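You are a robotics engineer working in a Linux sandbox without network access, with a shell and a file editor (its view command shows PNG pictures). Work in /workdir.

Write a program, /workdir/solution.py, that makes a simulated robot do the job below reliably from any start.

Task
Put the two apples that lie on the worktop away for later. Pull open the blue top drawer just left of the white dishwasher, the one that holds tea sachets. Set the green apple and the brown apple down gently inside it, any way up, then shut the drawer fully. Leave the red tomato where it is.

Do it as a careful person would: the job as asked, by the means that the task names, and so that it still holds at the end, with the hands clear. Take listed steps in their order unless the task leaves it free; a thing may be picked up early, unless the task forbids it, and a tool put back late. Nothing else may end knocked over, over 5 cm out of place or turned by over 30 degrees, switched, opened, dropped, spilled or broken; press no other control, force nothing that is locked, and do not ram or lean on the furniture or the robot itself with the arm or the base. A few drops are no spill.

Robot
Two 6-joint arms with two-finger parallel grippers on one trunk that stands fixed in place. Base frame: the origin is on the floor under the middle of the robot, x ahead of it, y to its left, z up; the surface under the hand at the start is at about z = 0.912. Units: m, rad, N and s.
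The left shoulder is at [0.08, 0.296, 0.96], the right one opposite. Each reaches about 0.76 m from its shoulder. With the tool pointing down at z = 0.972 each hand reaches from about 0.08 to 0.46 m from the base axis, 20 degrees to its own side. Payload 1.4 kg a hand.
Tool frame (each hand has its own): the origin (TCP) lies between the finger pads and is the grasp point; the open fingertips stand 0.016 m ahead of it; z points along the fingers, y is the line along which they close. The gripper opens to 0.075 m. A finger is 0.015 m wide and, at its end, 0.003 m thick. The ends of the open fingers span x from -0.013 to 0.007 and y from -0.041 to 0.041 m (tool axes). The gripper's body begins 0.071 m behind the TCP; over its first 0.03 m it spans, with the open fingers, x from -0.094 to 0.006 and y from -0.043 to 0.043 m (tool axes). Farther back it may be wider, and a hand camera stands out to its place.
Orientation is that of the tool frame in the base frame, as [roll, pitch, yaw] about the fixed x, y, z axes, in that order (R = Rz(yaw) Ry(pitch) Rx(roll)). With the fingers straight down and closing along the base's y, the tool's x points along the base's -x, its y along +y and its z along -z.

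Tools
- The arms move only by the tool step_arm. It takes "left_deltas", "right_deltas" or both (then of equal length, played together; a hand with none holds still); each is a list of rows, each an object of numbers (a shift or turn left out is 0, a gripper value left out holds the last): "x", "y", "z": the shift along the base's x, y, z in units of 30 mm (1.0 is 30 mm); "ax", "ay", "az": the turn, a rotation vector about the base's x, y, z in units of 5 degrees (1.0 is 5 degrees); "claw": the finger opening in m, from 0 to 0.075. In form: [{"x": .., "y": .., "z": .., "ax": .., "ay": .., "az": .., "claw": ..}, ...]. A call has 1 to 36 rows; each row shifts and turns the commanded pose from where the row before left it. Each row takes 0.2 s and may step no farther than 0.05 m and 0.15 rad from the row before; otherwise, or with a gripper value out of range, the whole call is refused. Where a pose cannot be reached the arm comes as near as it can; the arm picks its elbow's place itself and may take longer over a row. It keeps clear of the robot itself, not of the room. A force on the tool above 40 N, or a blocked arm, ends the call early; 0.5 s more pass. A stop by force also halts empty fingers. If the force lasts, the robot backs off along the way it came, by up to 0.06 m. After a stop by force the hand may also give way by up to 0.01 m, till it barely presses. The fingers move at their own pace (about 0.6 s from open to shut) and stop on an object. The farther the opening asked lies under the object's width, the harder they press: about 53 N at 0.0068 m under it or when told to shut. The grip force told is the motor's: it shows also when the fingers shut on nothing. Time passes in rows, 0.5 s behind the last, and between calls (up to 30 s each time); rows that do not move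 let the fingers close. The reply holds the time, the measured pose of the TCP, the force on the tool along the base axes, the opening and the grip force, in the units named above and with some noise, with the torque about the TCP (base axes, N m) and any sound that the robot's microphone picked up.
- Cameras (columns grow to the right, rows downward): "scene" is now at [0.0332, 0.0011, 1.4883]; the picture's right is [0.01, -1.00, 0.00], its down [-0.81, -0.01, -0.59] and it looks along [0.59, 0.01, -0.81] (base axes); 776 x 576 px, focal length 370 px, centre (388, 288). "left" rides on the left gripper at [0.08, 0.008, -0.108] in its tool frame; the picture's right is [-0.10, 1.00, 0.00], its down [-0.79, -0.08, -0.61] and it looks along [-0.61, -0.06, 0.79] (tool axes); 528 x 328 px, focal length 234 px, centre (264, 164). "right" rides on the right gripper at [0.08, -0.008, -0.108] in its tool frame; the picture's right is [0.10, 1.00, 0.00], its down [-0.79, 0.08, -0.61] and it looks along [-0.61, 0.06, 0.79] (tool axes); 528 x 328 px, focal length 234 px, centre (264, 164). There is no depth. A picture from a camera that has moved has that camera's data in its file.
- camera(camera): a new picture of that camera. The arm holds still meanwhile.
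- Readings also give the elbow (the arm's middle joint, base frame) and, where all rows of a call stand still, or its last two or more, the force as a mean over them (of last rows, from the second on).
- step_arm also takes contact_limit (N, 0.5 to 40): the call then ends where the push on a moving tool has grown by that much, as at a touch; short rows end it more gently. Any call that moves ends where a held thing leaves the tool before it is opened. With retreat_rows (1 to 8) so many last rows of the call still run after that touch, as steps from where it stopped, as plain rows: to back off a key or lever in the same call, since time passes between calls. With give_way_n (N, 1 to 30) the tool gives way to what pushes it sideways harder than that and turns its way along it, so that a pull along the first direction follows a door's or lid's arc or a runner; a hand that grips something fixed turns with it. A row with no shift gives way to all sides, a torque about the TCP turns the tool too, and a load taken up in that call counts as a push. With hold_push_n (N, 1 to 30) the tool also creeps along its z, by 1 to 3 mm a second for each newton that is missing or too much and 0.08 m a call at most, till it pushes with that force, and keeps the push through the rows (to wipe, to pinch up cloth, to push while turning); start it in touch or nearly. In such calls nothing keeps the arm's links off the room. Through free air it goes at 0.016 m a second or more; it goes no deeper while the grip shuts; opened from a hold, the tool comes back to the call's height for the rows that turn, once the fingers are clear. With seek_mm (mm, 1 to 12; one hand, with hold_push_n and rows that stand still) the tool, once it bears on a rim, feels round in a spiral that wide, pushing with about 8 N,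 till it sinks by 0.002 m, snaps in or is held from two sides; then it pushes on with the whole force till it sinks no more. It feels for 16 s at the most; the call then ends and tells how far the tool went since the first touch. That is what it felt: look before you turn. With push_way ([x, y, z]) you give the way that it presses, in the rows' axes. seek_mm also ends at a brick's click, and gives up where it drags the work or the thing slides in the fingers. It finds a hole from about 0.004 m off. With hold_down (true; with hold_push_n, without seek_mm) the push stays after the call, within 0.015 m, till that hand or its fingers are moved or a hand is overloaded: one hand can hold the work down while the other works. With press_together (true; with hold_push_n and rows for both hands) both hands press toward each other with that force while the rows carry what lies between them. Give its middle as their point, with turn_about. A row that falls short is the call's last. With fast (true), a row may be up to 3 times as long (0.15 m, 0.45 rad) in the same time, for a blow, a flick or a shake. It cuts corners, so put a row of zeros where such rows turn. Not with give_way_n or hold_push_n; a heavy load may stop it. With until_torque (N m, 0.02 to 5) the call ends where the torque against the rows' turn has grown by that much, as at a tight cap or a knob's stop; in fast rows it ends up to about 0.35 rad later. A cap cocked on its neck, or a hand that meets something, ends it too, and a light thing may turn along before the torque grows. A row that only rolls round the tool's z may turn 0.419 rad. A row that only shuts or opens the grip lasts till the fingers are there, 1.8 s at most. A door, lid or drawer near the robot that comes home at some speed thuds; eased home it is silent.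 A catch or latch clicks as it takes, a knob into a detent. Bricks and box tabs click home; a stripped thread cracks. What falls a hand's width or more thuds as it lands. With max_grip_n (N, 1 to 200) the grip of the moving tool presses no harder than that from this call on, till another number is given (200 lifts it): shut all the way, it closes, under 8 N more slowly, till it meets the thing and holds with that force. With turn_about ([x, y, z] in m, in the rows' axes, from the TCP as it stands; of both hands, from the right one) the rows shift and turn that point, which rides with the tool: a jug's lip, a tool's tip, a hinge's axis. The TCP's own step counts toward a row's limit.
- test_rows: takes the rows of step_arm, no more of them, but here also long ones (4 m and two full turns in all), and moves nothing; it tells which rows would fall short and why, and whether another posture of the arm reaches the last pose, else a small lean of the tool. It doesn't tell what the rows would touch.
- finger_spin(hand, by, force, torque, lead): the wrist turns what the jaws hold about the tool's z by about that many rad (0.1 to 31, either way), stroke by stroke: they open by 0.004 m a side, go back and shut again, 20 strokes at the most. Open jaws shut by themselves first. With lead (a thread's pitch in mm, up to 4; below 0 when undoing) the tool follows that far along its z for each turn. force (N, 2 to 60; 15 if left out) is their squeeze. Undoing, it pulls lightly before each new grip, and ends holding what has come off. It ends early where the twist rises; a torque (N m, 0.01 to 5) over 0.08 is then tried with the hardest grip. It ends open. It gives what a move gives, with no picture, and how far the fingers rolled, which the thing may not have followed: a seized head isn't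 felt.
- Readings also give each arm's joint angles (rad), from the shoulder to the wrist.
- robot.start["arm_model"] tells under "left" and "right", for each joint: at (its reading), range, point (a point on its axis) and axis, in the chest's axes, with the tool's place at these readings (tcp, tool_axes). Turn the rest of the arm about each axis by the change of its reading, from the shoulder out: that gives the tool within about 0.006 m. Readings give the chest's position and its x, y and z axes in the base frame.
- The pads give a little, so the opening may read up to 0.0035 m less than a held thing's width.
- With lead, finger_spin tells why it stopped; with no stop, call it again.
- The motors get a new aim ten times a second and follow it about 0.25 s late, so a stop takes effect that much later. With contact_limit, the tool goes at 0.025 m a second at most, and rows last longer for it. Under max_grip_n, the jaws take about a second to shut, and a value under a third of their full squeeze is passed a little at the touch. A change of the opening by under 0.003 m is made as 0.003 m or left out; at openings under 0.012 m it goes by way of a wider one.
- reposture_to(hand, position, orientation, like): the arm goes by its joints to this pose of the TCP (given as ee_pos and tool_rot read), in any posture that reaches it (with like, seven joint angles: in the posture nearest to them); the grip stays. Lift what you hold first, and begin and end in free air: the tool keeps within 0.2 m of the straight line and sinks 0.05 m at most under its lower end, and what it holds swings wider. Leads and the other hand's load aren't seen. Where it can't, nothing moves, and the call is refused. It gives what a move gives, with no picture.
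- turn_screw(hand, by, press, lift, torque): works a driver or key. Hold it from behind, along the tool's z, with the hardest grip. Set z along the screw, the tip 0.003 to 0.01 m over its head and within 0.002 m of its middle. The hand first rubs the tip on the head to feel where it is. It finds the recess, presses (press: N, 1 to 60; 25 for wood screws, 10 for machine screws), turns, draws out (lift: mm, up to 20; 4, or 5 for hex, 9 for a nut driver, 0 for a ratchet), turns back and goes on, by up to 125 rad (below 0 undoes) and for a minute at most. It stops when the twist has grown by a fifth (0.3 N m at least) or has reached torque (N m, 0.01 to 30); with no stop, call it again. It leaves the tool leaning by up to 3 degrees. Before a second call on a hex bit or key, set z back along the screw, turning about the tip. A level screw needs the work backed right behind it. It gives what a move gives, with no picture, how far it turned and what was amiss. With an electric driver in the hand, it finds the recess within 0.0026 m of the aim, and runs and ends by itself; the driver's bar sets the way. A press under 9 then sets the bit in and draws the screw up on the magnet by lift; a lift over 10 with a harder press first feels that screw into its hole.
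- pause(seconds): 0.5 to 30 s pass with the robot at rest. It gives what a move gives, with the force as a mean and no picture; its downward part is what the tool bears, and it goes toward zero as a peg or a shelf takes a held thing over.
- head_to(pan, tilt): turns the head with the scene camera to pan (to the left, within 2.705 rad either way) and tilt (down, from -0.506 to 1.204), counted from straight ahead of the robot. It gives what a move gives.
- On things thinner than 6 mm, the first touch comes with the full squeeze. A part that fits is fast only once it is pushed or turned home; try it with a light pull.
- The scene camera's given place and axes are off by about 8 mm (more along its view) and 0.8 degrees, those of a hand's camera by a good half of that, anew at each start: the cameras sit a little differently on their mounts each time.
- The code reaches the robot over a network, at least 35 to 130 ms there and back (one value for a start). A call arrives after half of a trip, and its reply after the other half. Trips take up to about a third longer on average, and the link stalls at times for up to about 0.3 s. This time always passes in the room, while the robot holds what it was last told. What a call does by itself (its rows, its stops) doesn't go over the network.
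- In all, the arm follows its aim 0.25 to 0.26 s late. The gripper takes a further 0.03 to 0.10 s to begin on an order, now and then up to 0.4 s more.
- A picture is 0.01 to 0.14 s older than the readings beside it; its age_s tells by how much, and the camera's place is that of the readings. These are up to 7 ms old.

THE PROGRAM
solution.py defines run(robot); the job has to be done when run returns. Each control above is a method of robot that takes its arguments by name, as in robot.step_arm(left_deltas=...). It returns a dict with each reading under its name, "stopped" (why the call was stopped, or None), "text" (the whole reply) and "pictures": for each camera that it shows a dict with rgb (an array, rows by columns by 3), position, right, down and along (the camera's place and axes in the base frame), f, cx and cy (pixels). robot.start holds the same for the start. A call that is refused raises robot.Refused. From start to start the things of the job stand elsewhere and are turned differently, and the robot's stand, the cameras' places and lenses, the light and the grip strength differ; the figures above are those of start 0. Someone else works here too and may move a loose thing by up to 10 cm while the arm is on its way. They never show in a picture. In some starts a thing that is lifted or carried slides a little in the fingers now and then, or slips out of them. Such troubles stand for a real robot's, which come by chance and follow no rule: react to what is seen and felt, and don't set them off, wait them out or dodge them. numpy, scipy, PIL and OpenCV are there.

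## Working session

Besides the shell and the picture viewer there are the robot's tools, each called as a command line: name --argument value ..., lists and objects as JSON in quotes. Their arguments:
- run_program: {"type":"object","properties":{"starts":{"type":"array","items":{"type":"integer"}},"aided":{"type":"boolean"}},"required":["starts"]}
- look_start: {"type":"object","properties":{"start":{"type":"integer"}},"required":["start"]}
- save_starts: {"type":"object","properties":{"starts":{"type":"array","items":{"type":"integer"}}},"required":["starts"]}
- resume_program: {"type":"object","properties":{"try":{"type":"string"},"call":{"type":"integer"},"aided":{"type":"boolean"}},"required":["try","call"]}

Start 0 reads:
t: 0.0
left_ee_pos: [0.2989, 0.2457, 1.0331]
left_tool_rot: [3.138, 0.002, -3.141]
left_contact_force: [-0.5, 0.5, 0.0]
left_ft_torque: [-0.01, 0.02, 0.0]
left_width: 0.075
left_grip_force: 0.1
left_joint angles: [0.19, 0.079, 0.0, 1.532, 1.531, 1.574, 0.192]
left_elbow: [0.1001, 0.2921, 1.223]
right_ee_pos: [0.2375, -0.4618, 1.0344]
right_tool_rot: [-3.14, 0.006, 3.136]
right_contact_force: [-0.3, -0.4, 0.9]
right_ft_torque: [0.03, 0.01, 0.0]
right_width: 0.075
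right_grip_force: 0.1
right_joint angles: [-0.632, 0.023, 0.0, 1.585, 1.529, 1.569, -0.627]
right_elbow: [0.081, -0.3148, 1.224]
chest position: [0.0002, 0.0001, 0.9599]
chest axes: [[1.0, 0.0, 0.0], [0.0, 1.0, 0.0], [0.0, 0.0, 1.0]]
head pan, tilt: [0.014, 0.944]
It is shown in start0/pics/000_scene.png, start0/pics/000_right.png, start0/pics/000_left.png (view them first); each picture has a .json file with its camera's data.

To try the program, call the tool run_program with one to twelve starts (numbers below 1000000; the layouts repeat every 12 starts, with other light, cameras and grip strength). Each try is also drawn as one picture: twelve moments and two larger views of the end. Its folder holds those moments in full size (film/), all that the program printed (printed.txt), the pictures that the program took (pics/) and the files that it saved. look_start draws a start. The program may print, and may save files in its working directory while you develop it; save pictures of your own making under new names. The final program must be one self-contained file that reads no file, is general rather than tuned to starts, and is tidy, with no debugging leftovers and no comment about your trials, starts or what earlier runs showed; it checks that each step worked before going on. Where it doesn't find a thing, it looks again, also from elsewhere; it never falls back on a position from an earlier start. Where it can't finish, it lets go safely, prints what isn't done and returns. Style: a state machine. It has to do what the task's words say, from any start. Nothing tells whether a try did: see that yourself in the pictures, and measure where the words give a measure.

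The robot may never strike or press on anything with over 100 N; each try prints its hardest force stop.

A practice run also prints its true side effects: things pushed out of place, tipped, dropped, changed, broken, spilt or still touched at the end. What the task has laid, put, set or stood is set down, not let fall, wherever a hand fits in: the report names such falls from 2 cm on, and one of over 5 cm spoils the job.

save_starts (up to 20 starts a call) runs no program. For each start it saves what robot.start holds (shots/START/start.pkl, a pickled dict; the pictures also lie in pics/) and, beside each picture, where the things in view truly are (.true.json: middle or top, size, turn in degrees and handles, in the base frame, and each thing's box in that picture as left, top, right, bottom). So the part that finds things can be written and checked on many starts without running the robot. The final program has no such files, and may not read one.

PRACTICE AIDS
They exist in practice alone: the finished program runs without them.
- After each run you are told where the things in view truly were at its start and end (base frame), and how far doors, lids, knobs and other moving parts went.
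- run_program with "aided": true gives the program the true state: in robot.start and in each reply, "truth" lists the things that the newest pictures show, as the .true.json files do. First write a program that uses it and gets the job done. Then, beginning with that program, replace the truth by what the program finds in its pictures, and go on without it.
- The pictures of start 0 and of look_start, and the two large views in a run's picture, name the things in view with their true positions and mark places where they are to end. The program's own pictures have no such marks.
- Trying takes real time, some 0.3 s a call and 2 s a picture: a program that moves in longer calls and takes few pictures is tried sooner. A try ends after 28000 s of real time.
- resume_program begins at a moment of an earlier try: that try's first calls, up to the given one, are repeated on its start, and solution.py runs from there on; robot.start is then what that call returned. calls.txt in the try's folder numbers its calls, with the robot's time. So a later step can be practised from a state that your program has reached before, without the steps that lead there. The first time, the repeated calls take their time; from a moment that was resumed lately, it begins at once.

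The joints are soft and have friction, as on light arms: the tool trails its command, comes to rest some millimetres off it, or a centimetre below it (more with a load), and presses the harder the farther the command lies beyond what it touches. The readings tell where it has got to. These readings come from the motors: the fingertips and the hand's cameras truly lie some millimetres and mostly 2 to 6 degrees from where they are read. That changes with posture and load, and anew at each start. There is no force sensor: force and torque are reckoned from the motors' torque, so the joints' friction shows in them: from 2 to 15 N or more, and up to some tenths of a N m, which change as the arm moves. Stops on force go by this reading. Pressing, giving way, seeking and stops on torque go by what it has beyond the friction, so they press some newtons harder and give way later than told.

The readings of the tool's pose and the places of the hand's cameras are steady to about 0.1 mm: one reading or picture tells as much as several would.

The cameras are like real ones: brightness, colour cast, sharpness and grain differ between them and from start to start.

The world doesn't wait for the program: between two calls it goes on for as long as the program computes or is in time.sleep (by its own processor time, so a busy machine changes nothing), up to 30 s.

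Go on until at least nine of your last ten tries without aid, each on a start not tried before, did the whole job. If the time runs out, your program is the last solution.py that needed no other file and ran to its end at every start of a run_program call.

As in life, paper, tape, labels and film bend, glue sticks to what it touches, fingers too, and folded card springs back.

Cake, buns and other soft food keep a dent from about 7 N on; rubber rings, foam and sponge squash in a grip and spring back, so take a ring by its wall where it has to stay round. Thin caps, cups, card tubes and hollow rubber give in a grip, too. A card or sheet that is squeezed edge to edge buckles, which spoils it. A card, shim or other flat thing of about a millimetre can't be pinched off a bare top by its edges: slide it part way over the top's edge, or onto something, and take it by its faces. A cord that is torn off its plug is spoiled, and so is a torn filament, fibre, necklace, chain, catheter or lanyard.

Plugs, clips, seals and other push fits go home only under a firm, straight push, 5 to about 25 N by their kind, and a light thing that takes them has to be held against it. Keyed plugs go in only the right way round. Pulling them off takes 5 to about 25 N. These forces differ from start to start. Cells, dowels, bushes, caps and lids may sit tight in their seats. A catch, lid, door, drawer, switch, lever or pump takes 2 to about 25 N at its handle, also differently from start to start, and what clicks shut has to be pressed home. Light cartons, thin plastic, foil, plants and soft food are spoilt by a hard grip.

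```bash
cd /workdir; ls -laR . | head -50; cat start0/pics/*.json; nproc; python3 -V; pip list 2>/dev/null | head -50
```

```text
.:
total 16
drwxr-xr-x  4 agent agent 4096 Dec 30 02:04 .
drwxr-xr-x 22 root  root  4096 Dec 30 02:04 ..
drwxr-xr-x  2 agent agent 4096 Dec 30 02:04 pics
drwxr-xr-x  3 agent agent 4096 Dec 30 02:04 start0

./pics:
total 8
drwxr-xr-x 2 agent agent 4096 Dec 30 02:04 .
drwxr-xr-x 4 agent agent 4096 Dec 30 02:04 ..

./start0:
total 12
drwxr-xr-x 3 agent agent 4096 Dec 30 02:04 .
drwxr-xr-x 4 agent agent 4096 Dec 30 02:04 ..
drwxr-xr-x 2 agent agent 4096 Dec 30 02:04 pics

./start0/pics:
total 1160
drwxr-xr-x 2 agent agent   4096 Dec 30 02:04 .
drwxr-xr-x 3 agent agent   4096 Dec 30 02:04 ..
-rw-r--r-- 1 agent agent    195 Jan  1  1970 000_left.json
-rw-r--r-- 1 agent agent 247307 Jan  1  1970 000_left.png
-rw-r--r-- 1 agent agent    199 Jan  1  1970 000_right.json
-rw-r--r-- 1 agent agent 255191 Jan  1  1970 000_right.png
-rw-r--r-- 1 agent agent    195 Jan  1  1970 000_scene.json
-rw-r--r-- 1 agent agent 656677 Jan  1  1970 000_scene.png
{"position": [0.2195, 0.2529, 1.1412], "right": [0.0965, 0.9953, 0.0053], "down": [0.786, -0.0796, 0.6131], "along": [0.6107, -0.055, -0.79], "f": 233.7, "cx": 264.0, "cy": 164.0, "age_s": 0.036}{"position": [0.1576, -0.4695, 1.142], "right": [-0.0926, 0.9957, -0.0004], "down": [0.7848, 0.0732, 0.6155], "along": [0.6128, 0.0566, -0.7882], "f": 233.7, "cx": 264.0, "cy": 164.0, "age_s": 0.049}{"position": [0.0332, 0.0011, 1.4883], "right": [0.0136, -0.9999, 0.0], "down": [-0.8099, -0.0111, -0.5865], "along": [0.5864, 0.008, -0.81], "f": 369.6, "cx": 388.0, "cy": 288.0, "age_s": 0.048}2
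Python 3.13.15
```

View /workdir/start0/pics/000_scene.png

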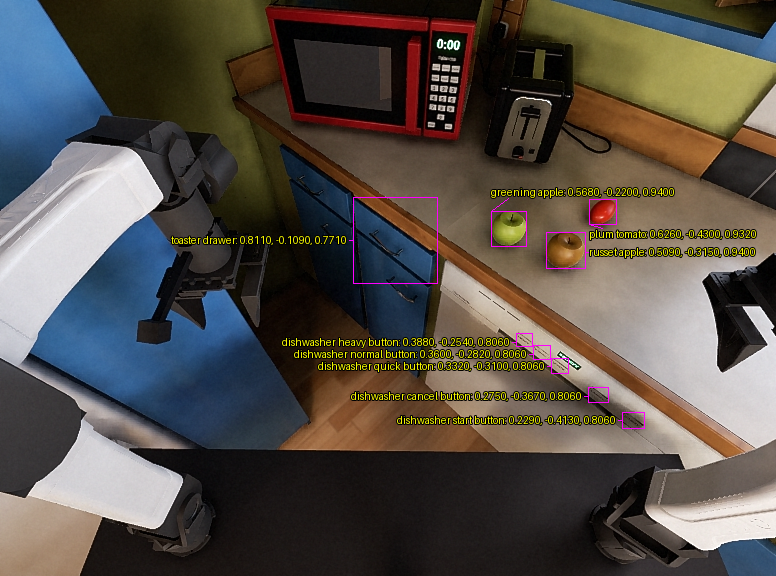

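View /workdir/start0/pics/000_left.png

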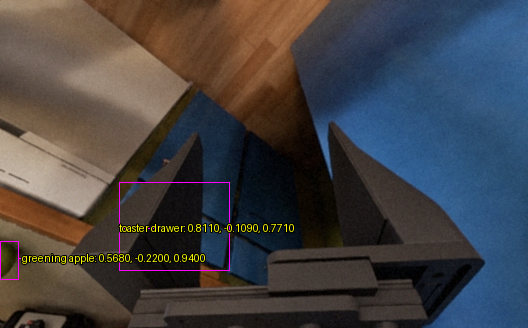

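View /workdir/start0/pics/000_right.png

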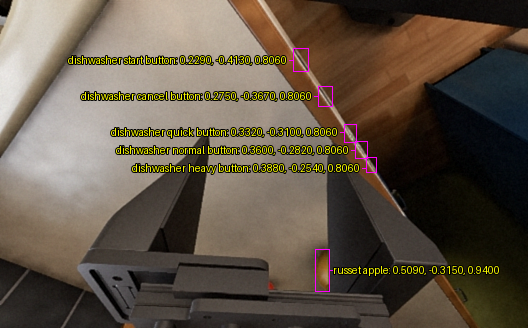

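save_starts --starts '[0,1,2,3,4,5,6,7,8,9,10,11,12,13,14,15,16,17,18,19]'

```text
shots/0: start.pkl, pics/000_scene.true.json, pics/000_right.true.json, pics/000_left.true.json
shots/1: start.pkl, pics/000_scene.true.json, pics/000_right.true.json, pics/000_left.true.json
shots/2: start.pkl, pics/000_scene.true.json, pics/000_right.true.json, pics/000_left.true.json
shots/3: start.pkl, pics/000_scene.true.json, pics/000_right.true.json, pics/000_left.true.json
shots/4: start.pkl, pics/000_scene.true.json, pics/000_right.true.json, pics/000_left.true.json
shots/5: start.pkl, pics/000_scene.true.json, pics/000_right.true.json, pics/000_left.true.json
shots/6: start.pkl, pics/000_scene.true.json, pics/000_right.true.json, pics/000_left.true.json
shots/7: start.pkl, pics/000_scene.true.json, pics/000_right.true.json, pics/000_left.true.json
shots/8: start.pkl, pics/000_scene.true.json, pics/000_right.true.json, pics/000_left.true.json
shots/9: start.pkl, pics/000_scene.true.json, pics/000_right.true.json, pics/000_left.true.json
shots/10: start.pkl, pics/000_scene.true.json, pics/000_right.true.json, pics/000_left.true.json
shots/11: start.pkl, pics/000_scene.true.json, pics/000_right.true.json, pics/000_left.true.json
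shots/12: start.pkl, pics/000_scene.true.json, pics/000_right.true.json, pics/000_left.true.json
shots/13: start.pkl, pics/000_scene.true.json, pics/000_right.true.json, pics/000_left.true.json
shots/14: start.pkl, pics/000_scene.true.json, pics/000_right.true.json, pics/000_left.true.json
shots/15: start.pkl, pics/000_scene.true.json, pics/000_right.true.json, pics/000_left.true.json
shots/16: start.pkl, pics/000_scene.true.json, pics/000_right.true.json, pics/000_left.true.json
shots/17: start.pkl, pics/000_scene.true.json, pics/000_right.true.json, pics/000_left.true.json
shots/18: start.pkl, pics/000_scene.true.json, pics/000_right.true.json, pics/000_left.true.json
shots/19: start.pkl, pics/000_scene.true.json, pics/000_right.true.json, pics/000_left.true.json
```

```bash
cd /workdir; ls shots/0/pics; cat shots/0/pics/000_scene.true.json; echo; python3 -c "
import pickle,pprint
d=pickle.load(open('shots/0/start.pkl','rb'))
for k,v in d.items():
    if k=='pictures':
        for c,p in v.items(): print(c,{a:(b if a!='rgb' else b.shape) for a,b in p.items()})
    else: print(k,':',pprint.pformat(v,width=200))
"; python3 -c "import scipy,cv2,numpy,PIL;print(scipy.__version__,cv2.__version__,numpy.__version__)"; python3 -c "import matplotlib"
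```

```text
000_left.json
000_left.png
000_left.true.json
000_right.json
000_right.png
000_right.true.json
000_scene.json
000_scene.png
000_scene.true.json
{"time_s": 0.0, "things": [{"name": "toaster drawer", "centre": [0.811, -0.109, 0.771], "handles": [[0.661, 0.041, 0.786]], "moves": "slides", "axis": [-0.71, 0.71, 0.0], "now": 0.0, "shut_open": [0.0, 0.34], "box": [353, 197, 437, 283]}, {"name": "greening apple", "centre": [0.568, -0.22, 0.94], "size": [0.065, 0.066, 0.056], "yaw": -19.0, "tilt": 0, "foot_top_z": [0.912, 0.968], "box": [491, 211, 526, 246]}, {"name": "russet apple", "centre": [0.509, -0.315, 0.94], "size": [0.065, 0.066, 0.056], "yaw": 74.0, "tilt": 0, "foot_top_z": [0.912, 0.968], "box": [546, 232, 585, 268]}, {"name": "dishwasher start button", "centre": [0.229, -0.413, 0.806], "handles": [[0.228, -0.412, 0.806]], "moves": "slides", "axis": [0.71, -0.71, 0.0], "now": -0.0, "shut_open": [0.0, 0.002], "box": [622, 412, 644, 428]}, {"name": "dishwasher cancel button", "centre": [0.275, -0.367, 0.806], "handles": [[0.274, -0.366, 0.806]], "moves": "slides", "axis": [0.71, -0.71, 0.0], "now": -0.0, "shut_open": [0.0, 0.002], "box": [588, 387, 608, 402]}, {"name": "dishwasher quick button", "centre": [0.332, -0.31, 0.806], "handles": [[0.33, -0.309, 0.806]], "moves": "slides", "axis": [0.71, -0.71, 0.0], "now": -0.0, "shut_open": [0.0, 0.002], "box": [551, 358, 568, 373]}, {"name": "dishwasher normal button", "centre": [0.36, -0.282, 0.806], "handles": [[0.358, -0.281, 0.806]], "moves": "slides", "axis": [0.71, -0.71, 0.0], "now": -0.0, "shut_open": [0.0, 0.002], "box": [533, 345, 550, 359]}, {"name": "dishwasher heavy button", "centre": [0.388, -0.254, 0.806], "handles": [[0.387, -0.252, 0.806]], "moves": "slides", "axis": [0.71, -0.71, 0.0], "now": -0.0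, "shut_open": [0.0, 0.002], "box": [516, 333, 532, 346]}, {"name": "plum tomato", "centre": [0.626, -0.43, 0.932], "size": [0.044, 0.066, 0.043], "yaw": -134.0, "tilt": 31, "foot_top_z": [0.898, 0.965], "box": [589, 199, 616, 224]}]}
stopped : None
text : ('t: 0.0\n'
 'left_ee_pos: [0.2989, 0.2457, 1.0331]\n'
 'left_tool_rot: [3.138, 0.002, -3.141]\n'
 'left_contact_force: [-0.5, 0.5, 0.0]\n'
 'left_ft_torque: [-0.01, 0.02, 0.0]\n'
 'left_width: 0.075\n'
 'left_grip_force: 0.1\n'
 'left_joint angles: [0.19, 0.079, 0.0, 1.532, 1.531, 1.574, 0.192]\n'
 'left_elbow: [0.1001, 0.2921, 1.223]\n'
 'right_ee_pos: [0.2375, -0.4618, 1.0344]\n'
 'right_tool_rot: [-3.14, 0.006, 3.136]\n'
 'right_contact_force: [-0.3, -0.4, 0.9]\n'
 'right_ft_torque: [0.03, 0.01, 0.0]\n'
 'right_width: 0.075\n'
 'right_grip_force: 0.1\n'
 'right_joint angles: [-0.632, 0.023, 0.0, 1.585, 1.529, 1.569, -0.627]\n'
 'right_elbow: [0.081, -0.3148, 1.224]\n'
 'chest position: [0.0002, 0.0001, 0.9599]\n'
 'chest axes: [[1.0, 0.0, 0.0], [0.0, 1.0, 0.0], [0.0, 0.0, 1.0]]\n'
 'head pan, tilt: [0.014, 0.944]')
t : 0.0
left_ee_pos : [0.2989, 0.2457, 1.0331]
left_tool_rot : [3.138, 0.002, -3.141]
left_contact_force : [-0.5, 0.5, 0.0]
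left_ft_torque : [-0.01, 0.02, 0.0]
left_width : 0.075
left_grip_force : 0.1
left_joint angles : [0.19, 0.079, 0.0, 1.532, 1.531, 1.574, 0.192]
left_elbow : [0.1001, 0.2921, 1.223]
right_ee_pos : [0.2375, -0.4618, 1.0344]
right_tool_rot : [-3.14, 0.006, 3.136]
right_contact_force : [-0.3, -0.4, 0.9]
right_ft_torque : [0.03, 0.01, 0.0]
right_width : 0.075
right_grip_force : 0.1
right_joint angles : [-0.632, 0.023, 0.0, 1.585, 1.529, 1.569, -0.627]
right_elbow : [0.081, -0.3148, 1.224]
chest position : [0.0002, 0.0001, 0.9599]
chest axes : [[1.0, 0.0, 0.0], [0.0, 1.0, 0.0], [0.0, 0.0, 1.0]]
head pan, tilt : [0.014, 0.944]
scene {'position': array([3.3200e-02, 1.1000e-03, 1.4883e+00]), 'right': array([ 0.0136, -0.9999,  0.    ]), 'down': array([-0.8099, -0.0111, -0.5865]), 'along': array([ 0.5864,  0.008 , -0.81  ]), 'f': 369.6, 'cx': 388.0, 'cy': 288.0, 'age_s': 0.048, 'rgb': (576, 776, 3)}
right {'position': array([ 0.1576, -0.4695,  1.142 ]), 'right': array([-9.260e-02,  9.957e-01, -4.000e-04]), 'down': array([0.7848, 0.0732, 0.6155]), 'along': array([ 0.6128,  0.0566, -0.7882]), 'f': 233.7, 'cx': 264.0, 'cy': 164.0, 'age_s': 0.049, 'rgb': (328, 528, 3)}
left {'position': array([0.2195, 0.2529, 1.1412]), 'right': array([0.0965, 0.9953, 0.0053]), 'down': array([ 0.786 , -0.0796,  0.6131]), 'along': array([ 0.6107, -0.055 , -0.79  ]), 'f': 233.7, 'cx': 264.0, 'cy': 164.0, 'age_s': 0.036, 'rgb': (328, 528, 3)}
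arm_model : {'left': {'at': [0.19059, 0.07784, 0.0, 1.53188, 1.53013, 1.57464, 0.19146],
          'axis': [[0.0, 0.0, -1.0], [0.1894, 0.9819, 0.0], [0.0, 0.0, 0.0], [0.1894, 0.9819, 0.0], [0.1894, 0.9819, 0.0], [0.9819, -0.1894, 0.0018], [-0.0025, -0.0034, 1.0]],
          'point': [[0.06, 0.3, -0.0409], [0.0796, 0.2962, 0.0], [0.0796, 0.2962, 0.0], [0.0998, 0.2923, 0.2632], [0.3425, 0.2455, 0.3136], [0.3814, 0.238, 0.2397], [0.3427, 0.2456, 0.2043]],
          'range': [[-2.58309, 3.01942], [-1.53589, 2.05949], [0.0, 0.0], [0.03491, 3.05433], [-1.53589, 1.53589], [0.03491, 3.10669], [-2.05949, 2.05949]],
          'slides': [False, False, False, False, False, False, False],
          'tcp': [0.299, 0.246, 0.0732],
          'tool_axes': [[-1.0, -0.0008, -0.0025], [-0.0009, 1.0, 0.0034], [0.0025, 0.0034, -1.0]]},
 'right': {'at': [-0.63233, 0.02269, 0.0, 1.58424, 1.52943, 1.56923, -0.6271],
           'axis': [[0.0, 0.0, 1.0], [0.591, 0.8067, 0.0], [0.0, 0.0, 0.0], [0.591, 0.8067, 0.0], [0.591, 0.8067, 0.0], [-0.8067, 0.591, -0.0051], [0.0051, -0.0017, -1.0]],
           'point': [[0.06, -0.3, -0.0409], [0.0761, -0.3118, 0.0], [0.0761, -0.3118, 0.0], [0.081, -0.3153, 0.2639], [0.2803, -0.4613, 0.315], [0.3124, -0.4849, 0.2412], [0.2807, -0.4616, 0.2057]],
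           'range': [[-2.58309, 3.01942], [-1.53589, 2.05949], [0.0, 0.0], [0.03491, 3.05433], [-1.53589, 1.53589], [0.03491, 3.10669], [-2.05949, 2.05949]],
           'slides': [False, False, False, False, False, False, False],
           'tcp': [0.2374, -0.4616, 0.0745],
           'tool_axes': [[-1.0, 0.0051, -0.0051], [0.0051, 1.0, -0.0017], [0.0051, -0.0017, -1.0]]}}
1.16.1 4.12.0 2.3.5Traceback (most recent call last):
  File "<string>", line 1, in <module>
    import matplotlib
ModuleNotFoundError: No module named 'matplotlib'
```

```bash
cd /workdir; mkdir -p dev; cat > dev/mont.py <<'E'
import sys
from PIL import Image, ImageDraw
def mont(files,out,cols=3,w=None,labels=None):
    ims=[Image.open(f).convert('RGB') if isinstance(f,str) else Image.fromarray(f) for f in files]
    if w: ims=[i.resize((w,int(i.height*w/i.width)),Image.LANCZOS) for i in ims]
    W=max(i.width for i in ims);H=max(i.height for i in ims)
    rows=(len(ims)+cols-1)//cols
    M=Image.new('RGB',(W*cols,H*rows))
    for k,i in enumerate(ims):
        M.paste(i,((k%cols)*W,(k//cols)*H))
        lab=labels[k] if labels else (files[k][-40:] if isinstance(files[k],str) else str(k))
        ImageDraw.Draw(M).text(((k%cols)*W+3,(k//cols)*H+3),lab,fill=(255,255,0))
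    M.save(out)
if __name__=='__main__':
    mont(sys.argv[4:],sys.argv[1],int(sys.argv[2]),int(sys.argv[3]) or None)
E
python3 dev/mont.py dev/m1.png 3 620 shots/{0,1,2,3,4,5}/pics/000_scene.png; python3 dev/mont.py dev/m2.png 3 620 shots/{6,7,8,9,10,11}/pics/000_scene.png
```

```text
(no output)
```

View /workdir/dev/m1.png

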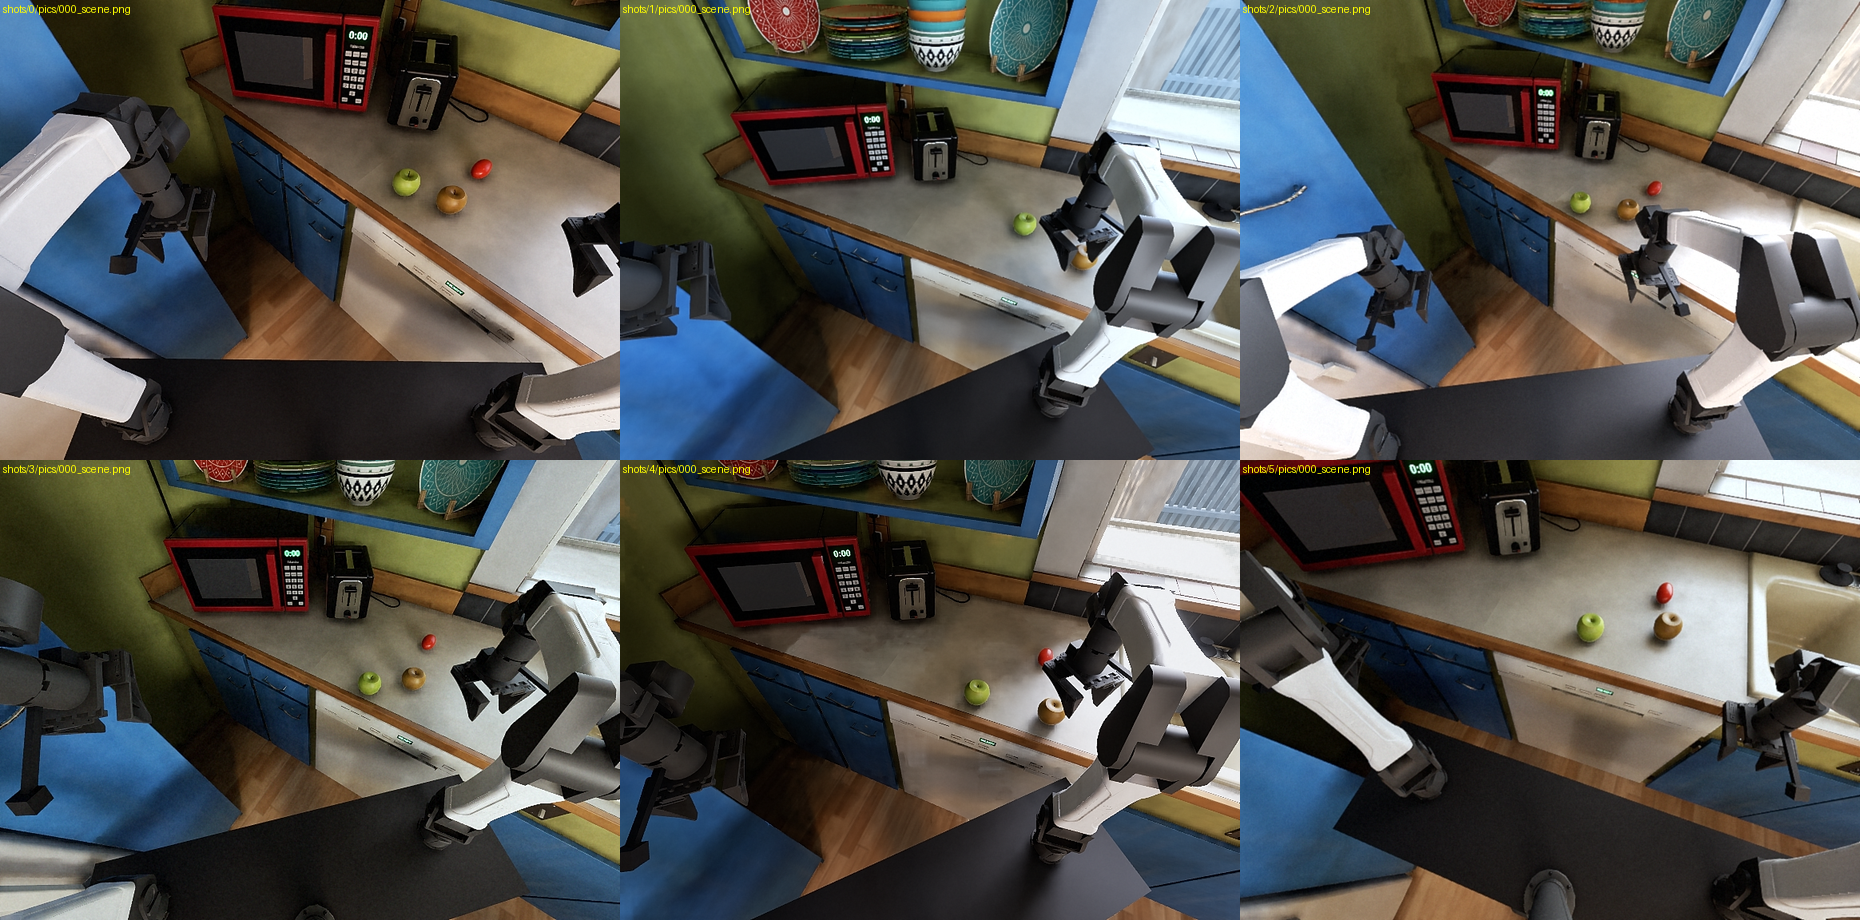

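View /workdir/dev/m2.png

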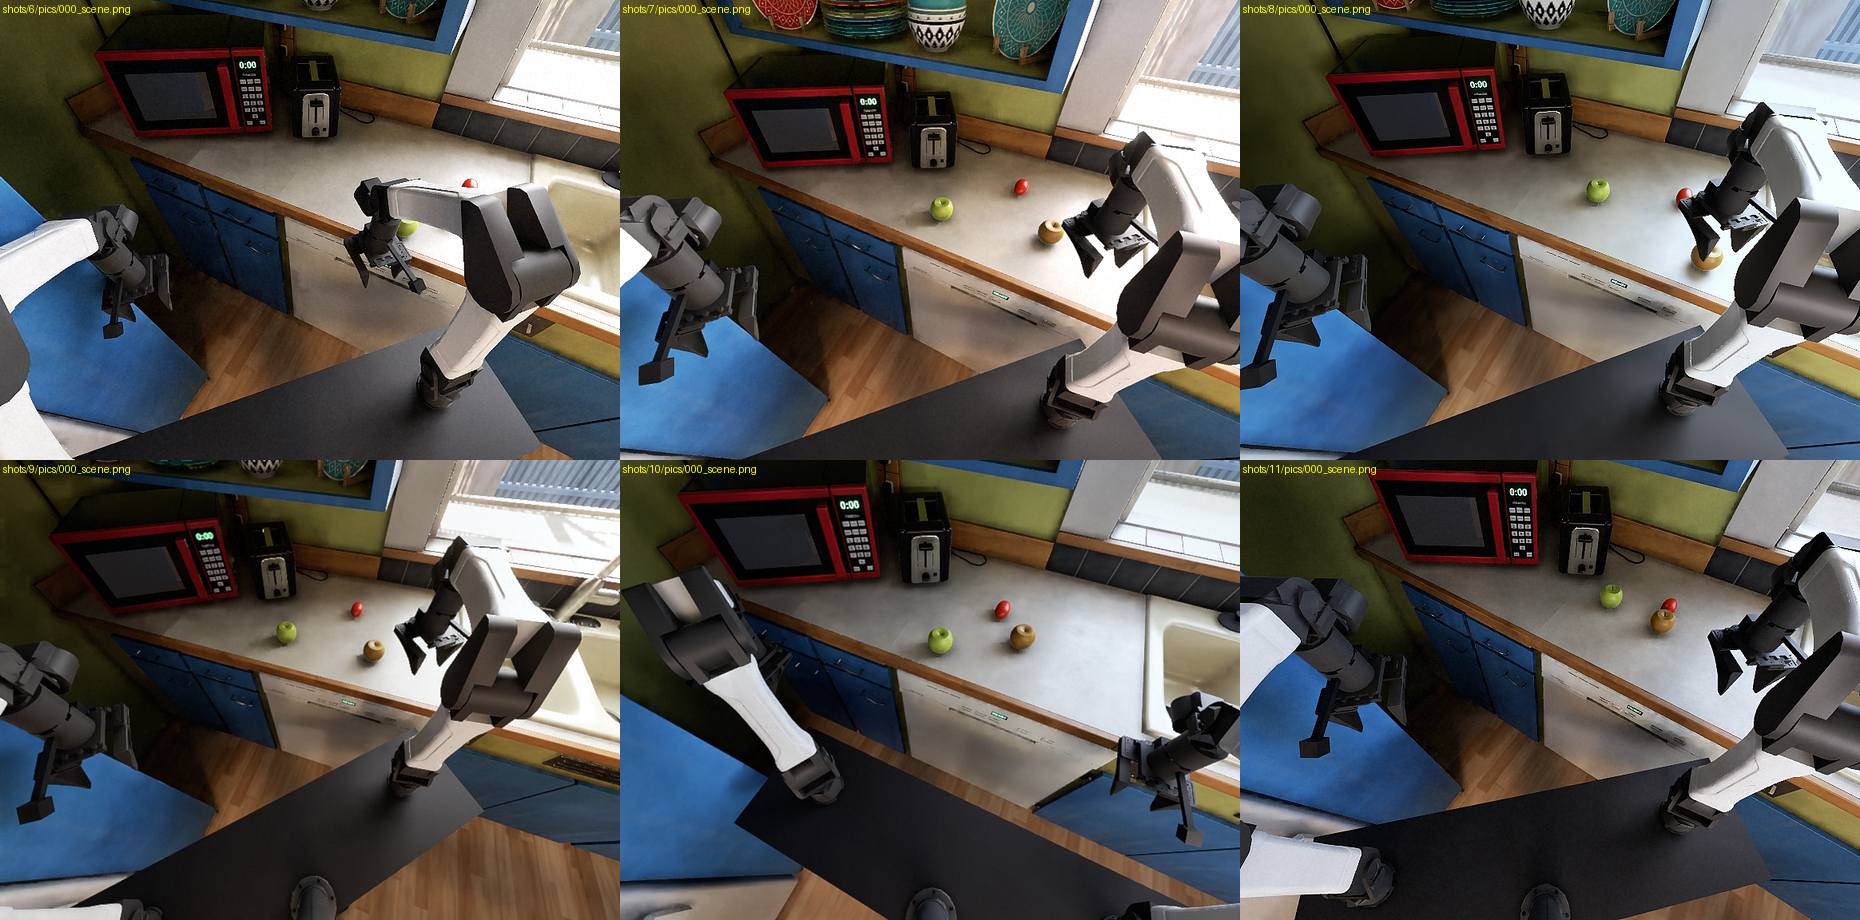

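```bash
cd /workdir; python3 -c "
import json,pickle,numpy as np
for s in range(20):
    t=json.load(open(f'shots/{s}/pics/000_scene.true.json'))
    d=pickle.load(open(f'shots/{s}/start.pkl','rb'))
    print(s,d['left_ee_pos'],d['right_ee_pos'],d['head pan, tilt'],d['pictures']['scene']['f'],d['pictures']['left']['f'],d['pictures']['right']['f'])
    for x in t['things']:
        if 'button' in x['name']: continue
        print('    ',x['name'],x['centre'],x.get('handles',''),x.get('axis',''),x.get('size',''),x.get('shut_open',''),x.get('tilt',''))
"
```

```text
0 [0.2989, 0.2457, 1.0331] [0.2375, -0.4618, 1.0344] [0.014, 0.944] 369.6 233.7 233.7
     toaster drawer [0.811, -0.109, 0.771] [[0.661, 0.041, 0.786]] [-0.71, 0.71, 0.0]  [0.0, 0.34] 
     greening apple [0.568, -0.22, 0.94]   [0.065, 0.066, 0.056]  0
     russet apple [0.509, -0.315, 0.94]   [0.065, 0.066, 0.056]  0
     plum tomato [0.626, -0.43, 0.932]   [0.044, 0.066, 0.043]  31
1 [0.3044, 0.2406, 1.1492] [0.24, -0.466, 1.0345] [-0.354, 0.805] 331.4 233.7 233.7
     toaster drawer [0.776, -0.145, 0.771] [[0.626, 0.005, 0.786]] [-0.71, 0.71, 0.0]  [0.0, 0.34] 
     greening apple [0.457, -0.482, 0.94]   [0.065, 0.066, 0.056]  0
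     russet apple [0.294, -0.554, 0.94]   [0.065, 0.066, 0.056]  0
     plum tomato [0.408, -0.648, 0.932]   [0.044, 0.066, 0.043]  31
     disposer switch [0.038, -0.626, 0.791] [[0.034, -0.623, 0.788]] [0.71, 0.71, 0.0]  [-24.0, 24.0] 
2 [0.3063, 0.3007, 0.8854] [0.3059, -0.2994, 0.8847] [-0.122, 0.866] 318.5 233.7 233.7
     toaster drawer [0.882, -0.109, 0.771] [[0.732, 0.041, 0.786]] [-0.71, 0.71, 0.0]  [0.0, 0.34] 
     greening apple [0.622, -0.177, 0.94]   [0.065, 0.066, 0.056]  0
     russet apple [0.573, -0.319, 0.94]   [0.065, 0.066, 0.056]  0
     dishwasher door [0.425, -0.326, 0.508] [[0.415, -0.316, 0.778]] [-0.71, -0.71, 0.0]  [0.0, 88.0] 
     plum tomato [0.677, -0.45, 0.932]   [0.044, 0.066, 0.043]  31
     pull-out pantry [0.591, 0.597, 0.806] [[0.374, 0.409, 1.213]] [-0.71, -0.71, 0.0]  [0.0, 0.5] 
3 [0.3007, 0.2442, 1.149] [0.2368, -0.4634, 1.0345] [-0.23, 0.895] 302.9 233.7 233.7
     toaster drawer [0.776, -0.145, 0.771] [[0.626, 0.005, 0.786]] [-0.71, 0.71, 0.0]  [0.0, 0.34] 
     greening apple [0.441, -0.28, 0.94]   [0.065, 0.066, 0.056]  0
     russet apple [0.429, -0.411, 0.94]   [0.065, 0.066, 0.056]  0
     disposer switch [0.038, -0.626, 0.791] [[0.034, -0.623, 0.788]] [0.71, 0.71, 0.0]  [-24.0, 24.0] 
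     plum tomato [0.577, -0.55, 0.932]   [0.044, 0.066, 0.043]  31
4 [0.3017, 0.2419, 1.0359] [0.238, -0.4613, 1.0342] [-0.398, 0.859] 348.7 233.7 233.7
     toaster drawer [0.811, -0.109, 0.771] [[0.661, 0.041, 0.786]] [-0.71, 0.71, 0.0]  [0.0, 0.34] 
     greening apple [0.421, -0.318, 0.94]   [0.065, 0.066, 0.056]  0
     russet apple [0.297, -0.461, 0.94]   [0.065, 0.066, 0.056]  0
     plum tomato [0.473, -0.583, 0.932]   [0.044, 0.066, 0.043]  31
5 [0.1865, 0.6249, 0.8873] [0.3071, -0.2995, 0.8848] [0.34, 1.061] 358.4 233.7 233.7
     toaster drawer [0.601, 0.496, 0.771] [[0.389, 0.496, 0.786]] [-1.0, 0.0, 0.0]  [0.0, 0.34] 
     greening apple [0.503, 0.087, 0.94]   [0.065, 0.066, 0.056]  0
     russet apple [0.571, -0.092, 0.94]   [0.065, 0.066, 0.056]  0
     pull-out pantry [-0.105, 0.79, 0.806] [[-0.125, 0.504, 1.213]] [0.0, -1.0, 0.0]  [0.0, 0.5] 
     microwave door [0.556, 0.753, 1.054] [[0.602, 0.609, 1.056]] [0.0, 0.0, -1.0]  [0.0, 95.0] 
6 [0.3865, 0.2207, 0.886] [0.3055, -0.2998, 0.8842] [-0.323, 0.899] 368.4 233.7 233.7
     toaster drawer [0.847, -0.145, 0.771] [[0.697, 0.005, 0.786]] [-0.71, 0.71, 0.0]  [0.0, 0.34] 
     greening apple [0.404, -0.402, 0.94]   [0.065, 0.066, 0.056]  0
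     pull-out pantry [0.555, 0.562, 0.806] [[0.339, 0.374, 1.213]] [-0.71, -0.71, 0.0]  [0.0, 0.5] 
     dishwasher door [0.39, -0.362, 0.508] [[0.38, -0.351, 0.778]] [-0.71, -0.71, 0.0]  [0.0, 88.0] 
     disposer switch [0.109, -0.626, 0.791] [[0.105, -0.623, 0.788]] [0.71, 0.71, 0.0]  [-24.0, 24.0] 
     plum tomato [0.472, -0.655, 0.932]   [0.044, 0.066, 0.043]  31
7 [0.2998, 0.244, 1.0333] [0.2378, -0.4615, 1.0341] [-0.307, 0.827] 344.2 233.7 233.7
     toaster drawer [0.811, -0.109, 0.771] [[0.661, 0.041, 0.786]] [-0.71, 0.71, 0.0]  [0.0, 0.34] 
     greening apple [0.589, -0.235, 0.94]   [0.065, 0.066, 0.056]  0
     russet apple [0.414, -0.491, 0.94]   [0.065, 0.066, 0.056]  0
     plum tomato [0.619, -0.521, 0.932]   [0.044, 0.066, 0.043]  31
8 [0.3016, 0.2416, 1.0363] [0.238, -0.4618, 1.0343] [-0.335, 0.869] 351.6 233.7 233.7
     toaster drawer [0.811, -0.109, 0.771] [[0.661, 0.041, 0.786]] [-0.71, 0.71, 0.0]  [0.0, 0.34] 
     greening apple [0.573, -0.354, 0.94]   [0.065, 0.066, 0.056]  0
     russet apple [0.28, -0.498, 0.94]   [0.065, 0.066, 0.056]  0
     plum tomato [0.474, -0.582, 0.932]   [0.044, 0.066, 0.043]  31
9 [0.3017, 0.242, 1.0365] [0.2384, -0.4614, 1.0343] [-0.463, 0.976] 299.9 233.7 233.7
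     toaster drawer [0.811, -0.109, 0.771] [[0.661, 0.041, 0.786]] [-0.71, 0.71, 0.0]  [0.0, 0.34] 
     greening apple [0.603, -0.23, 0.94]   [0.065, 0.066, 0.056]  0
     russet apple [0.406, -0.439, 0.94]   [0.065, 0.066, 0.056]  0
     plum tomato [0.61, -0.512, 0.932]   [0.044, 0.066, 0.043]  31
10 [0.1866, 0.6247, 0.8875] [0.3068, -0.3003, 0.8845] [0.435, 0.988] 338.6 233.7 233.7
     toaster drawer [0.601, 0.496, 0.771] [[0.389, 0.496, 0.786]] [-1.0, 0.0, 0.0]  [0.0, 0.34] 
     greening apple [0.495, 0.224, 0.94]   [0.065, 0.066, 0.056]  0
     russet apple [0.602, 0.026, 0.94]   [0.065, 0.066, 0.056]  0
     disposer switch [0.42, -0.366, 0.791] [[0.414, -0.366, 0.788]] [0.0, 1.0, 0.0]  [-24.0, 24.0] 
     pull-out pantry [-0.105, 0.79, 0.806] [[-0.125, 0.504, 1.213]] [0.0, -1.0, 0.0]  [0.0, 0.5] 
     microwave door [0.556, 0.753, 1.054] [[0.602, 0.609, 1.056]] [0.0, 0.0, -1.0]  [0.0, 95.0] 
11 [0.2981, 0.2415, 1.0332] [0.2385, -0.4616, 1.0345] [-0.19, 0.995] 344.8 233.7 233.7
     toaster drawer [0.811, -0.109, 0.771] [[0.661, 0.041, 0.786]] [-0.71, 0.71, 0.0]  [0.0, 0.34] 
     greening apple [0.668, -0.339, 0.94]   [0.065, 0.066, 0.056]  0
     russet apple [0.535, -0.446, 0.94]   [0.065, 0.066, 0.056]  0
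     disposer switch [0.074, -0.591, 0.791] [[0.07, -0.587, 0.788]] [0.71, 0.71, 0.0]  [-24.0, 24.0] 
     plum tomato [0.599, -0.501, 0.932]   [0.044, 0.066, 0.043]  31
12 [0.2987, 0.2438, 1.0331] [0.2378, -0.4622, 1.0342] [-0.195, 0.96] 298.8 233.7 233.7
     toaster drawer [0.811, -0.109, 0.771] [[0.661, 0.041, 0.786]] [-0.71, 0.71, 0.0]  [0.0, 0.34] 
     greening apple [0.568, -0.22, 0.94]   [0.065, 0.066, 0.056]  0
     russet apple [0.509, -0.315, 0.94]   [0.065, 0.066, 0.056]  0
     plum tomato [0.626, -0.43, 0.932]   [0.044, 0.066, 0.043]  31
13 [0.3046, 0.2411, 1.1493] [0.2413, -0.4643, 1.0343] [-0.398, 0.988] 340.7 233.7 233.7
     toaster drawer [0.776, -0.145, 0.771] [[0.626, 0.005, 0.786]] [-0.71, 0.71, 0.0]  [0.0, 0.34] 
     greening apple [0.457, -0.482, 0.94]   [0.065, 0.066, 0.056]  0
     russet apple [0.294, -0.554, 0.94]   [0.065, 0.066, 0.056]  0
     plum tomato [0.408, -0.648, 0.932]   [0.044, 0.066, 0.043]  31
     disposer switch [0.038, -0.626, 0.791] [[0.034, -0.623, 0.788]] [0.71, 0.71, 0.0]  [-24.0, 24.0] 
14 [0.3061, 0.3014, 0.8851] [0.3063, -0.2992, 0.8844] [-0.272, 0.892] 327.1 233.7 233.7
     toaster drawer [0.882, -0.109, 0.771] [[0.732, 0.041, 0.786]] [-0.71, 0.71, 0.0]  [0.0, 0.34] 
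     greening apple [0.622, -0.177, 0.94]   [0.065, 0.066, 0.056]  0
     russet apple [0.573, -0.319, 0.94]   [0.065, 0.066, 0.056]  0
     dishwasher door [0.425, -0.326, 0.508] [[0.415, -0.316, 0.778]] [-0.71, -0.71, 0.0]  [0.0, 88.0] 
     plum tomato [0.677, -0.45, 0.932]   [0.044, 0.066, 0.043]  31
     pull-out pantry [0.591, 0.597, 0.806] [[0.374, 0.409, 1.213]] [-0.71, -0.71, 0.0]  [0.0, 0.5] 
15 [0.3009, 0.2462, 1.149] [0.2378, -0.4613, 1.0342] [-0.246, 0.785] 293.0 233.7 233.7
     toaster drawer [0.776, -0.145, 0.771] [[0.626, 0.005, 0.786]] [-0.71, 0.71, 0.0]  [0.0, 0.34] 
     greening apple [0.441, -0.28, 0.94]   [0.065, 0.066, 0.056]  0
     russet apple [0.429, -0.411, 0.94]   [0.065, 0.066, 0.056]  0
     disposer switch [0.038, -0.626, 0.791] [[0.034, -0.623, 0.788]] [0.71, 0.71, 0.0]  [-24.0, 24.0] 
     plum tomato [0.577, -0.55, 0.932]   [0.044, 0.066, 0.043]  31
16 [0.2995, 0.2461, 1.0326] [0.2384, -0.4614, 1.0342] [-0.407, 1.115] 368.7 233.7 233.7
     toaster drawer [0.811, -0.109, 0.771] [[0.661, 0.041, 0.786]] [-0.71, 0.71, 0.0]  [0.0, 0.34] 
     greening apple [0.421, -0.318, 0.94]   [0.065, 0.066, 0.056]  0
     russet apple [0.297, -0.461, 0.94]   [0.065, 0.066, 0.056]  0
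     plum tomato [0.473, -0.583, 0.932]   [0.044, 0.066, 0.043]  31
     disposer switch [0.074, -0.591, 0.791] [[0.07, -0.587, 0.788]] [0.71, 0.71, 0.0]  [-24.0, 24.0] 
17 [0.1862, 0.6248, 0.8864] [0.308, -0.3023, 0.8841] [0.578, 1.084] 296.1 233.7 233.7
     toaster drawer [0.601, 0.496, 0.771] [[0.389, 0.496, 0.786]] [-1.0, 0.0, 0.0]  [0.0, 0.34] 
     greening apple [0.503, 0.087, 0.94]   [0.065, 0.066, 0.056]  0
     russet apple [0.571, -0.092, 0.94]   [0.065, 0.066, 0.056]  0
     pull-out pantry [-0.105, 0.79, 0.806] [[-0.125, 0.504, 1.213]] [0.0, -1.0, 0.0]  [0.0, 0.5] 
     microwave door [0.556, 0.753, 1.054] [[0.602, 0.609, 1.056]] [0.0, 0.0, -1.0]  [0.0, 95.0] 
18 [0.3865, 0.2202, 0.8861] [0.3051, -0.2989, 0.8844] [-0.459, 0.81] 300.9 233.7 233.7
     toaster drawer [0.847, -0.145, 0.771] [[0.697, 0.005, 0.786]] [-0.71, 0.71, 0.0]  [0.0, 0.34] 
     greening apple [0.404, -0.402, 0.94]   [0.065, 0.066, 0.056]  0
     pull-out pantry [0.555, 0.562, 0.806] [[0.339, 0.374, 1.213]] [-0.71, -0.71, 0.0]  [0.0, 0.5] 
     dishwasher door [0.39, -0.362, 0.508] [[0.38, -0.351, 0.778]] [-0.71, -0.71, 0.0]  [0.0, 88.0] 
     disposer switch [0.109, -0.626, 0.791] [[0.105, -0.623, 0.788]] [0.71, 0.71, 0.0]  [-24.0, 24.0] 
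     plum tomato [0.472, -0.655, 0.932]   [0.044, 0.066, 0.043]  31
19 [0.3002, 0.2463, 1.0332] [0.2382, -0.4626, 1.034] [-0.216, 0.841] 354.0 233.7 233.7
     toaster drawer [0.811, -0.109, 0.771] [[0.661, 0.041, 0.786]] [-0.71, 0.71, 0.0]  [0.0, 0.34] 
     greening apple [0.589, -0.235, 0.94]   [0.065, 0.066, 0.056]  0
     russet apple [0.414, -0.491, 0.94]   [0.065, 0.066, 0.056]  0
     plum tomato [0.619, -0.521, 0.932]   [0.044, 0.066, 0.043]  31
```

```bash
cd /workdir; cat > dev/kin.py <<'E'
import numpy as np
from scipy.spatial.transform import Rotation as Rot
SIDE={'left':1,'right':-1}
def rpy(r): return Rot.from_euler('xyz',r).as_matrix()
def poe(model,q):
    R=np.eye(3);t=np.zeros(3)
    for a,p,q0,qq in zip(model['axis'],model['point'],model['at'],q):
        a=np.array(a,float);p=np.array(p)
        if not a.any(): continue
        Rj=Rot.from_rotvec(a/np.linalg.norm(a)*(qq-q0)).as_matrix()
        t=R@(p-Rj@p)+t;R=R@Rj
    return R@np.array(model['tcp'])+t+[0,0,0.96],R@np.array(model['tool_axes'])
UP,FORE,BEND,WR,HZ,HX=0.264,0.2523,0.2402,0.0738,0.1666,0.044
def ik(hand,p,R):
    """p (...,3), R (...,3,3) -> q (...,6) in right-arm sign convention, stretch"""
    base=np.array([0.06,0.3*SIDE[hand],0.96])
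    x,z=R[...,:,0],R[...,:,2]
    W=p-HZ*z-HX*x-base
    q1=np.arctan2(W[...,1],W[...,0])
    rad=np.stack([np.cos(q1),np.sin(q1),0*q1],-1);nrm=np.stack([-np.sin(q1),np.cos(q1),0*q1],-1)
    zr,zn,zz=(z*rad).sum(-1),(z*nrm).sum(-1),z[...,2]
    phi=np.arctan2(zr,zz)%(2*np.pi)
    yaw=np.arcsin(np.clip(zn,-1,1))
    x0=np.cos(phi)[...,None]*rad-np.sin(phi)[...,None]*np.array([0,0,1.])
    roll=np.arctan2((np.cross(x0,x)*z).sum(-1),(x0*x).sum(-1))
    r=np.hypot(W[...,0],W[...,1])-0.02-WR*np.sin(phi);h=W[...,2]-WR*np.cos(phi)
    D=np.hypot(r,h)
    e=np.arccos(np.clip((D*D-UP*UP-FORE*FORE)/(2*UP*FORE),-1,1))
    q2=np.arctan2(r,h)-np.arctan2(FORE*np.sin(e),UP+FORE*np.cos(e))
    q4=e+BEND
    return np.stack([q1,q2,q4,phi-q2-q4,yaw,roll],-1),D
E
cd dev; python3 -c "
from kin import *
import pickle
np.set_printoptions(precision=4,suppress=True)
d=pickle.load(open('../shots/0/start.pkl','rb'))
for s in (0,2,5):
  e=pickle.load(open(f'../shots/{s}/start.pkl','rb'))
  for h in SIDE:
    q=e[h+'_joint angles'];p,R=poe(d['arm_model'][h],q)
    print(h,p,e[h+'_ee_pos'],ik(h,np.array(e[h+'_ee_pos']),rpy(e[h+'_tool_rot']))[0],q)
for h in SIDE:
  q=[0.3,0.5,0,1.2,0.7,1.9,0.8];p,R=poe(d['arm_model'][h],q);print(h,ik(h,p,R))
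"
cd ..; cat > solution.py <<'E'
import numpy as np, pickle
def run(robot):
    log=[]
    def show(tag,r):
        print(tag,r['t'],r['left_ee_pos'],r['left_tool_rot'],r['left_contact_force'],r['stopped'],list(r.get('pictures',{})))
        log.append((tag,r))
    r=robot.step_arm(left_deltas=[{}]); print(r.keys()); print(r['text']); show('zero',r)
    for i in range(3): show('zero',robot.step_arm(left_deltas=[{}]))
    for i in range(5): show('z+3mm',robot.step_arm(left_deltas=[{'z':0.1}]))
    for i in range(5): show('z-3mm',robot.step_arm(left_deltas=[{'z':-0.1}]))
    for i in range(5): show('y+3mm',robot.step_arm(left_deltas=[{'y':0.1}]))
    show('y-15',robot.step_arm(left_deltas=[{'y':-0.5}]))
    show('x+60',robot.step_arm(left_deltas=[{'x':1},{'x':1}]))
    show('pause',robot.pause(seconds=1))
    show('x-60',robot.step_arm(left_deltas=[{'x':-1},{'x':-1}]))
    r=robot.test_rows(left_deltas=[{'x':5},{'x':5}]); print(r)
    for pan,tilt in [(0,0.8),(0.7,0.8),(1.4,0.8),(-0.8,0.8),(-1.6,0.8),(0.5,0.3),(-0.6,0.3)]:
        r=robot.head_to(pan=pan,tilt=tilt); show('head',r)
        r=robot.camera(camera='scene'); show('cam',r)
    print(r.keys()); print(r['text'])
    pickle.dump(log,open('log.pkl','wb'))
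E
```

```text
left [0.2989 0.246  1.033 ] [0.2989, 0.2457, 1.0331] [-0.1918  0.0779  1.5321  1.5304  0.0039 -0.1924] [0.19, 0.079, 0.0, 1.532, 1.531, 1.574, 0.192]
right [ 0.2375 -0.4615  1.0342] [0.2375, -0.4618, 1.0344] [-0.633   0.0227  1.5843  1.5289  0.0022 -0.6274] [-0.632, 0.023, 0.0, 1.585, 1.529, 1.569, -0.627]
left [0.306  0.3011 0.8852] [0.3063, 0.3007, 0.8854] [0.001  0.1381 2.0616 0.94   0.0016 0.0046] [-0.002, 0.138, 0.0, 2.063, 0.939, 1.573, -0.005]
right [ 0.3059 -0.2995  0.8844] [0.3059, -0.2994, 0.8847] [ 0.006   0.1367  2.066   0.9359 -0.0036 -0.0066] [0.005, 0.138, 0.0, 2.066, 0.935, 1.574, -0.005]
left [0.1867 0.6245 0.8866] [0.1865, 0.6249, 0.8873] [1.083  0.4053 1.7081 1.0194 0.0103 1.0795] [-1.082, 0.407, 0.0, 1.709, 1.019, 1.581, -1.08]
right [ 0.3076 -0.299   0.8849] [0.3071, -0.2995, 0.8848] [ 0.0002  0.1363  2.0651  0.9322  0.0036 -0.0034] [0.002, 0.136, 0.0, 2.065, 0.93, 1.567, -0.003]
left (array([-0.2988,  0.5026,  1.1939,  0.7068,  0.3248, -0.8003]), np.float64(0.4587307922725651))
right (array([ 0.2974,  0.5058,  1.1868,  0.7143, -0.3201,  0.8002]), np.float64(0.45957354922708))
```

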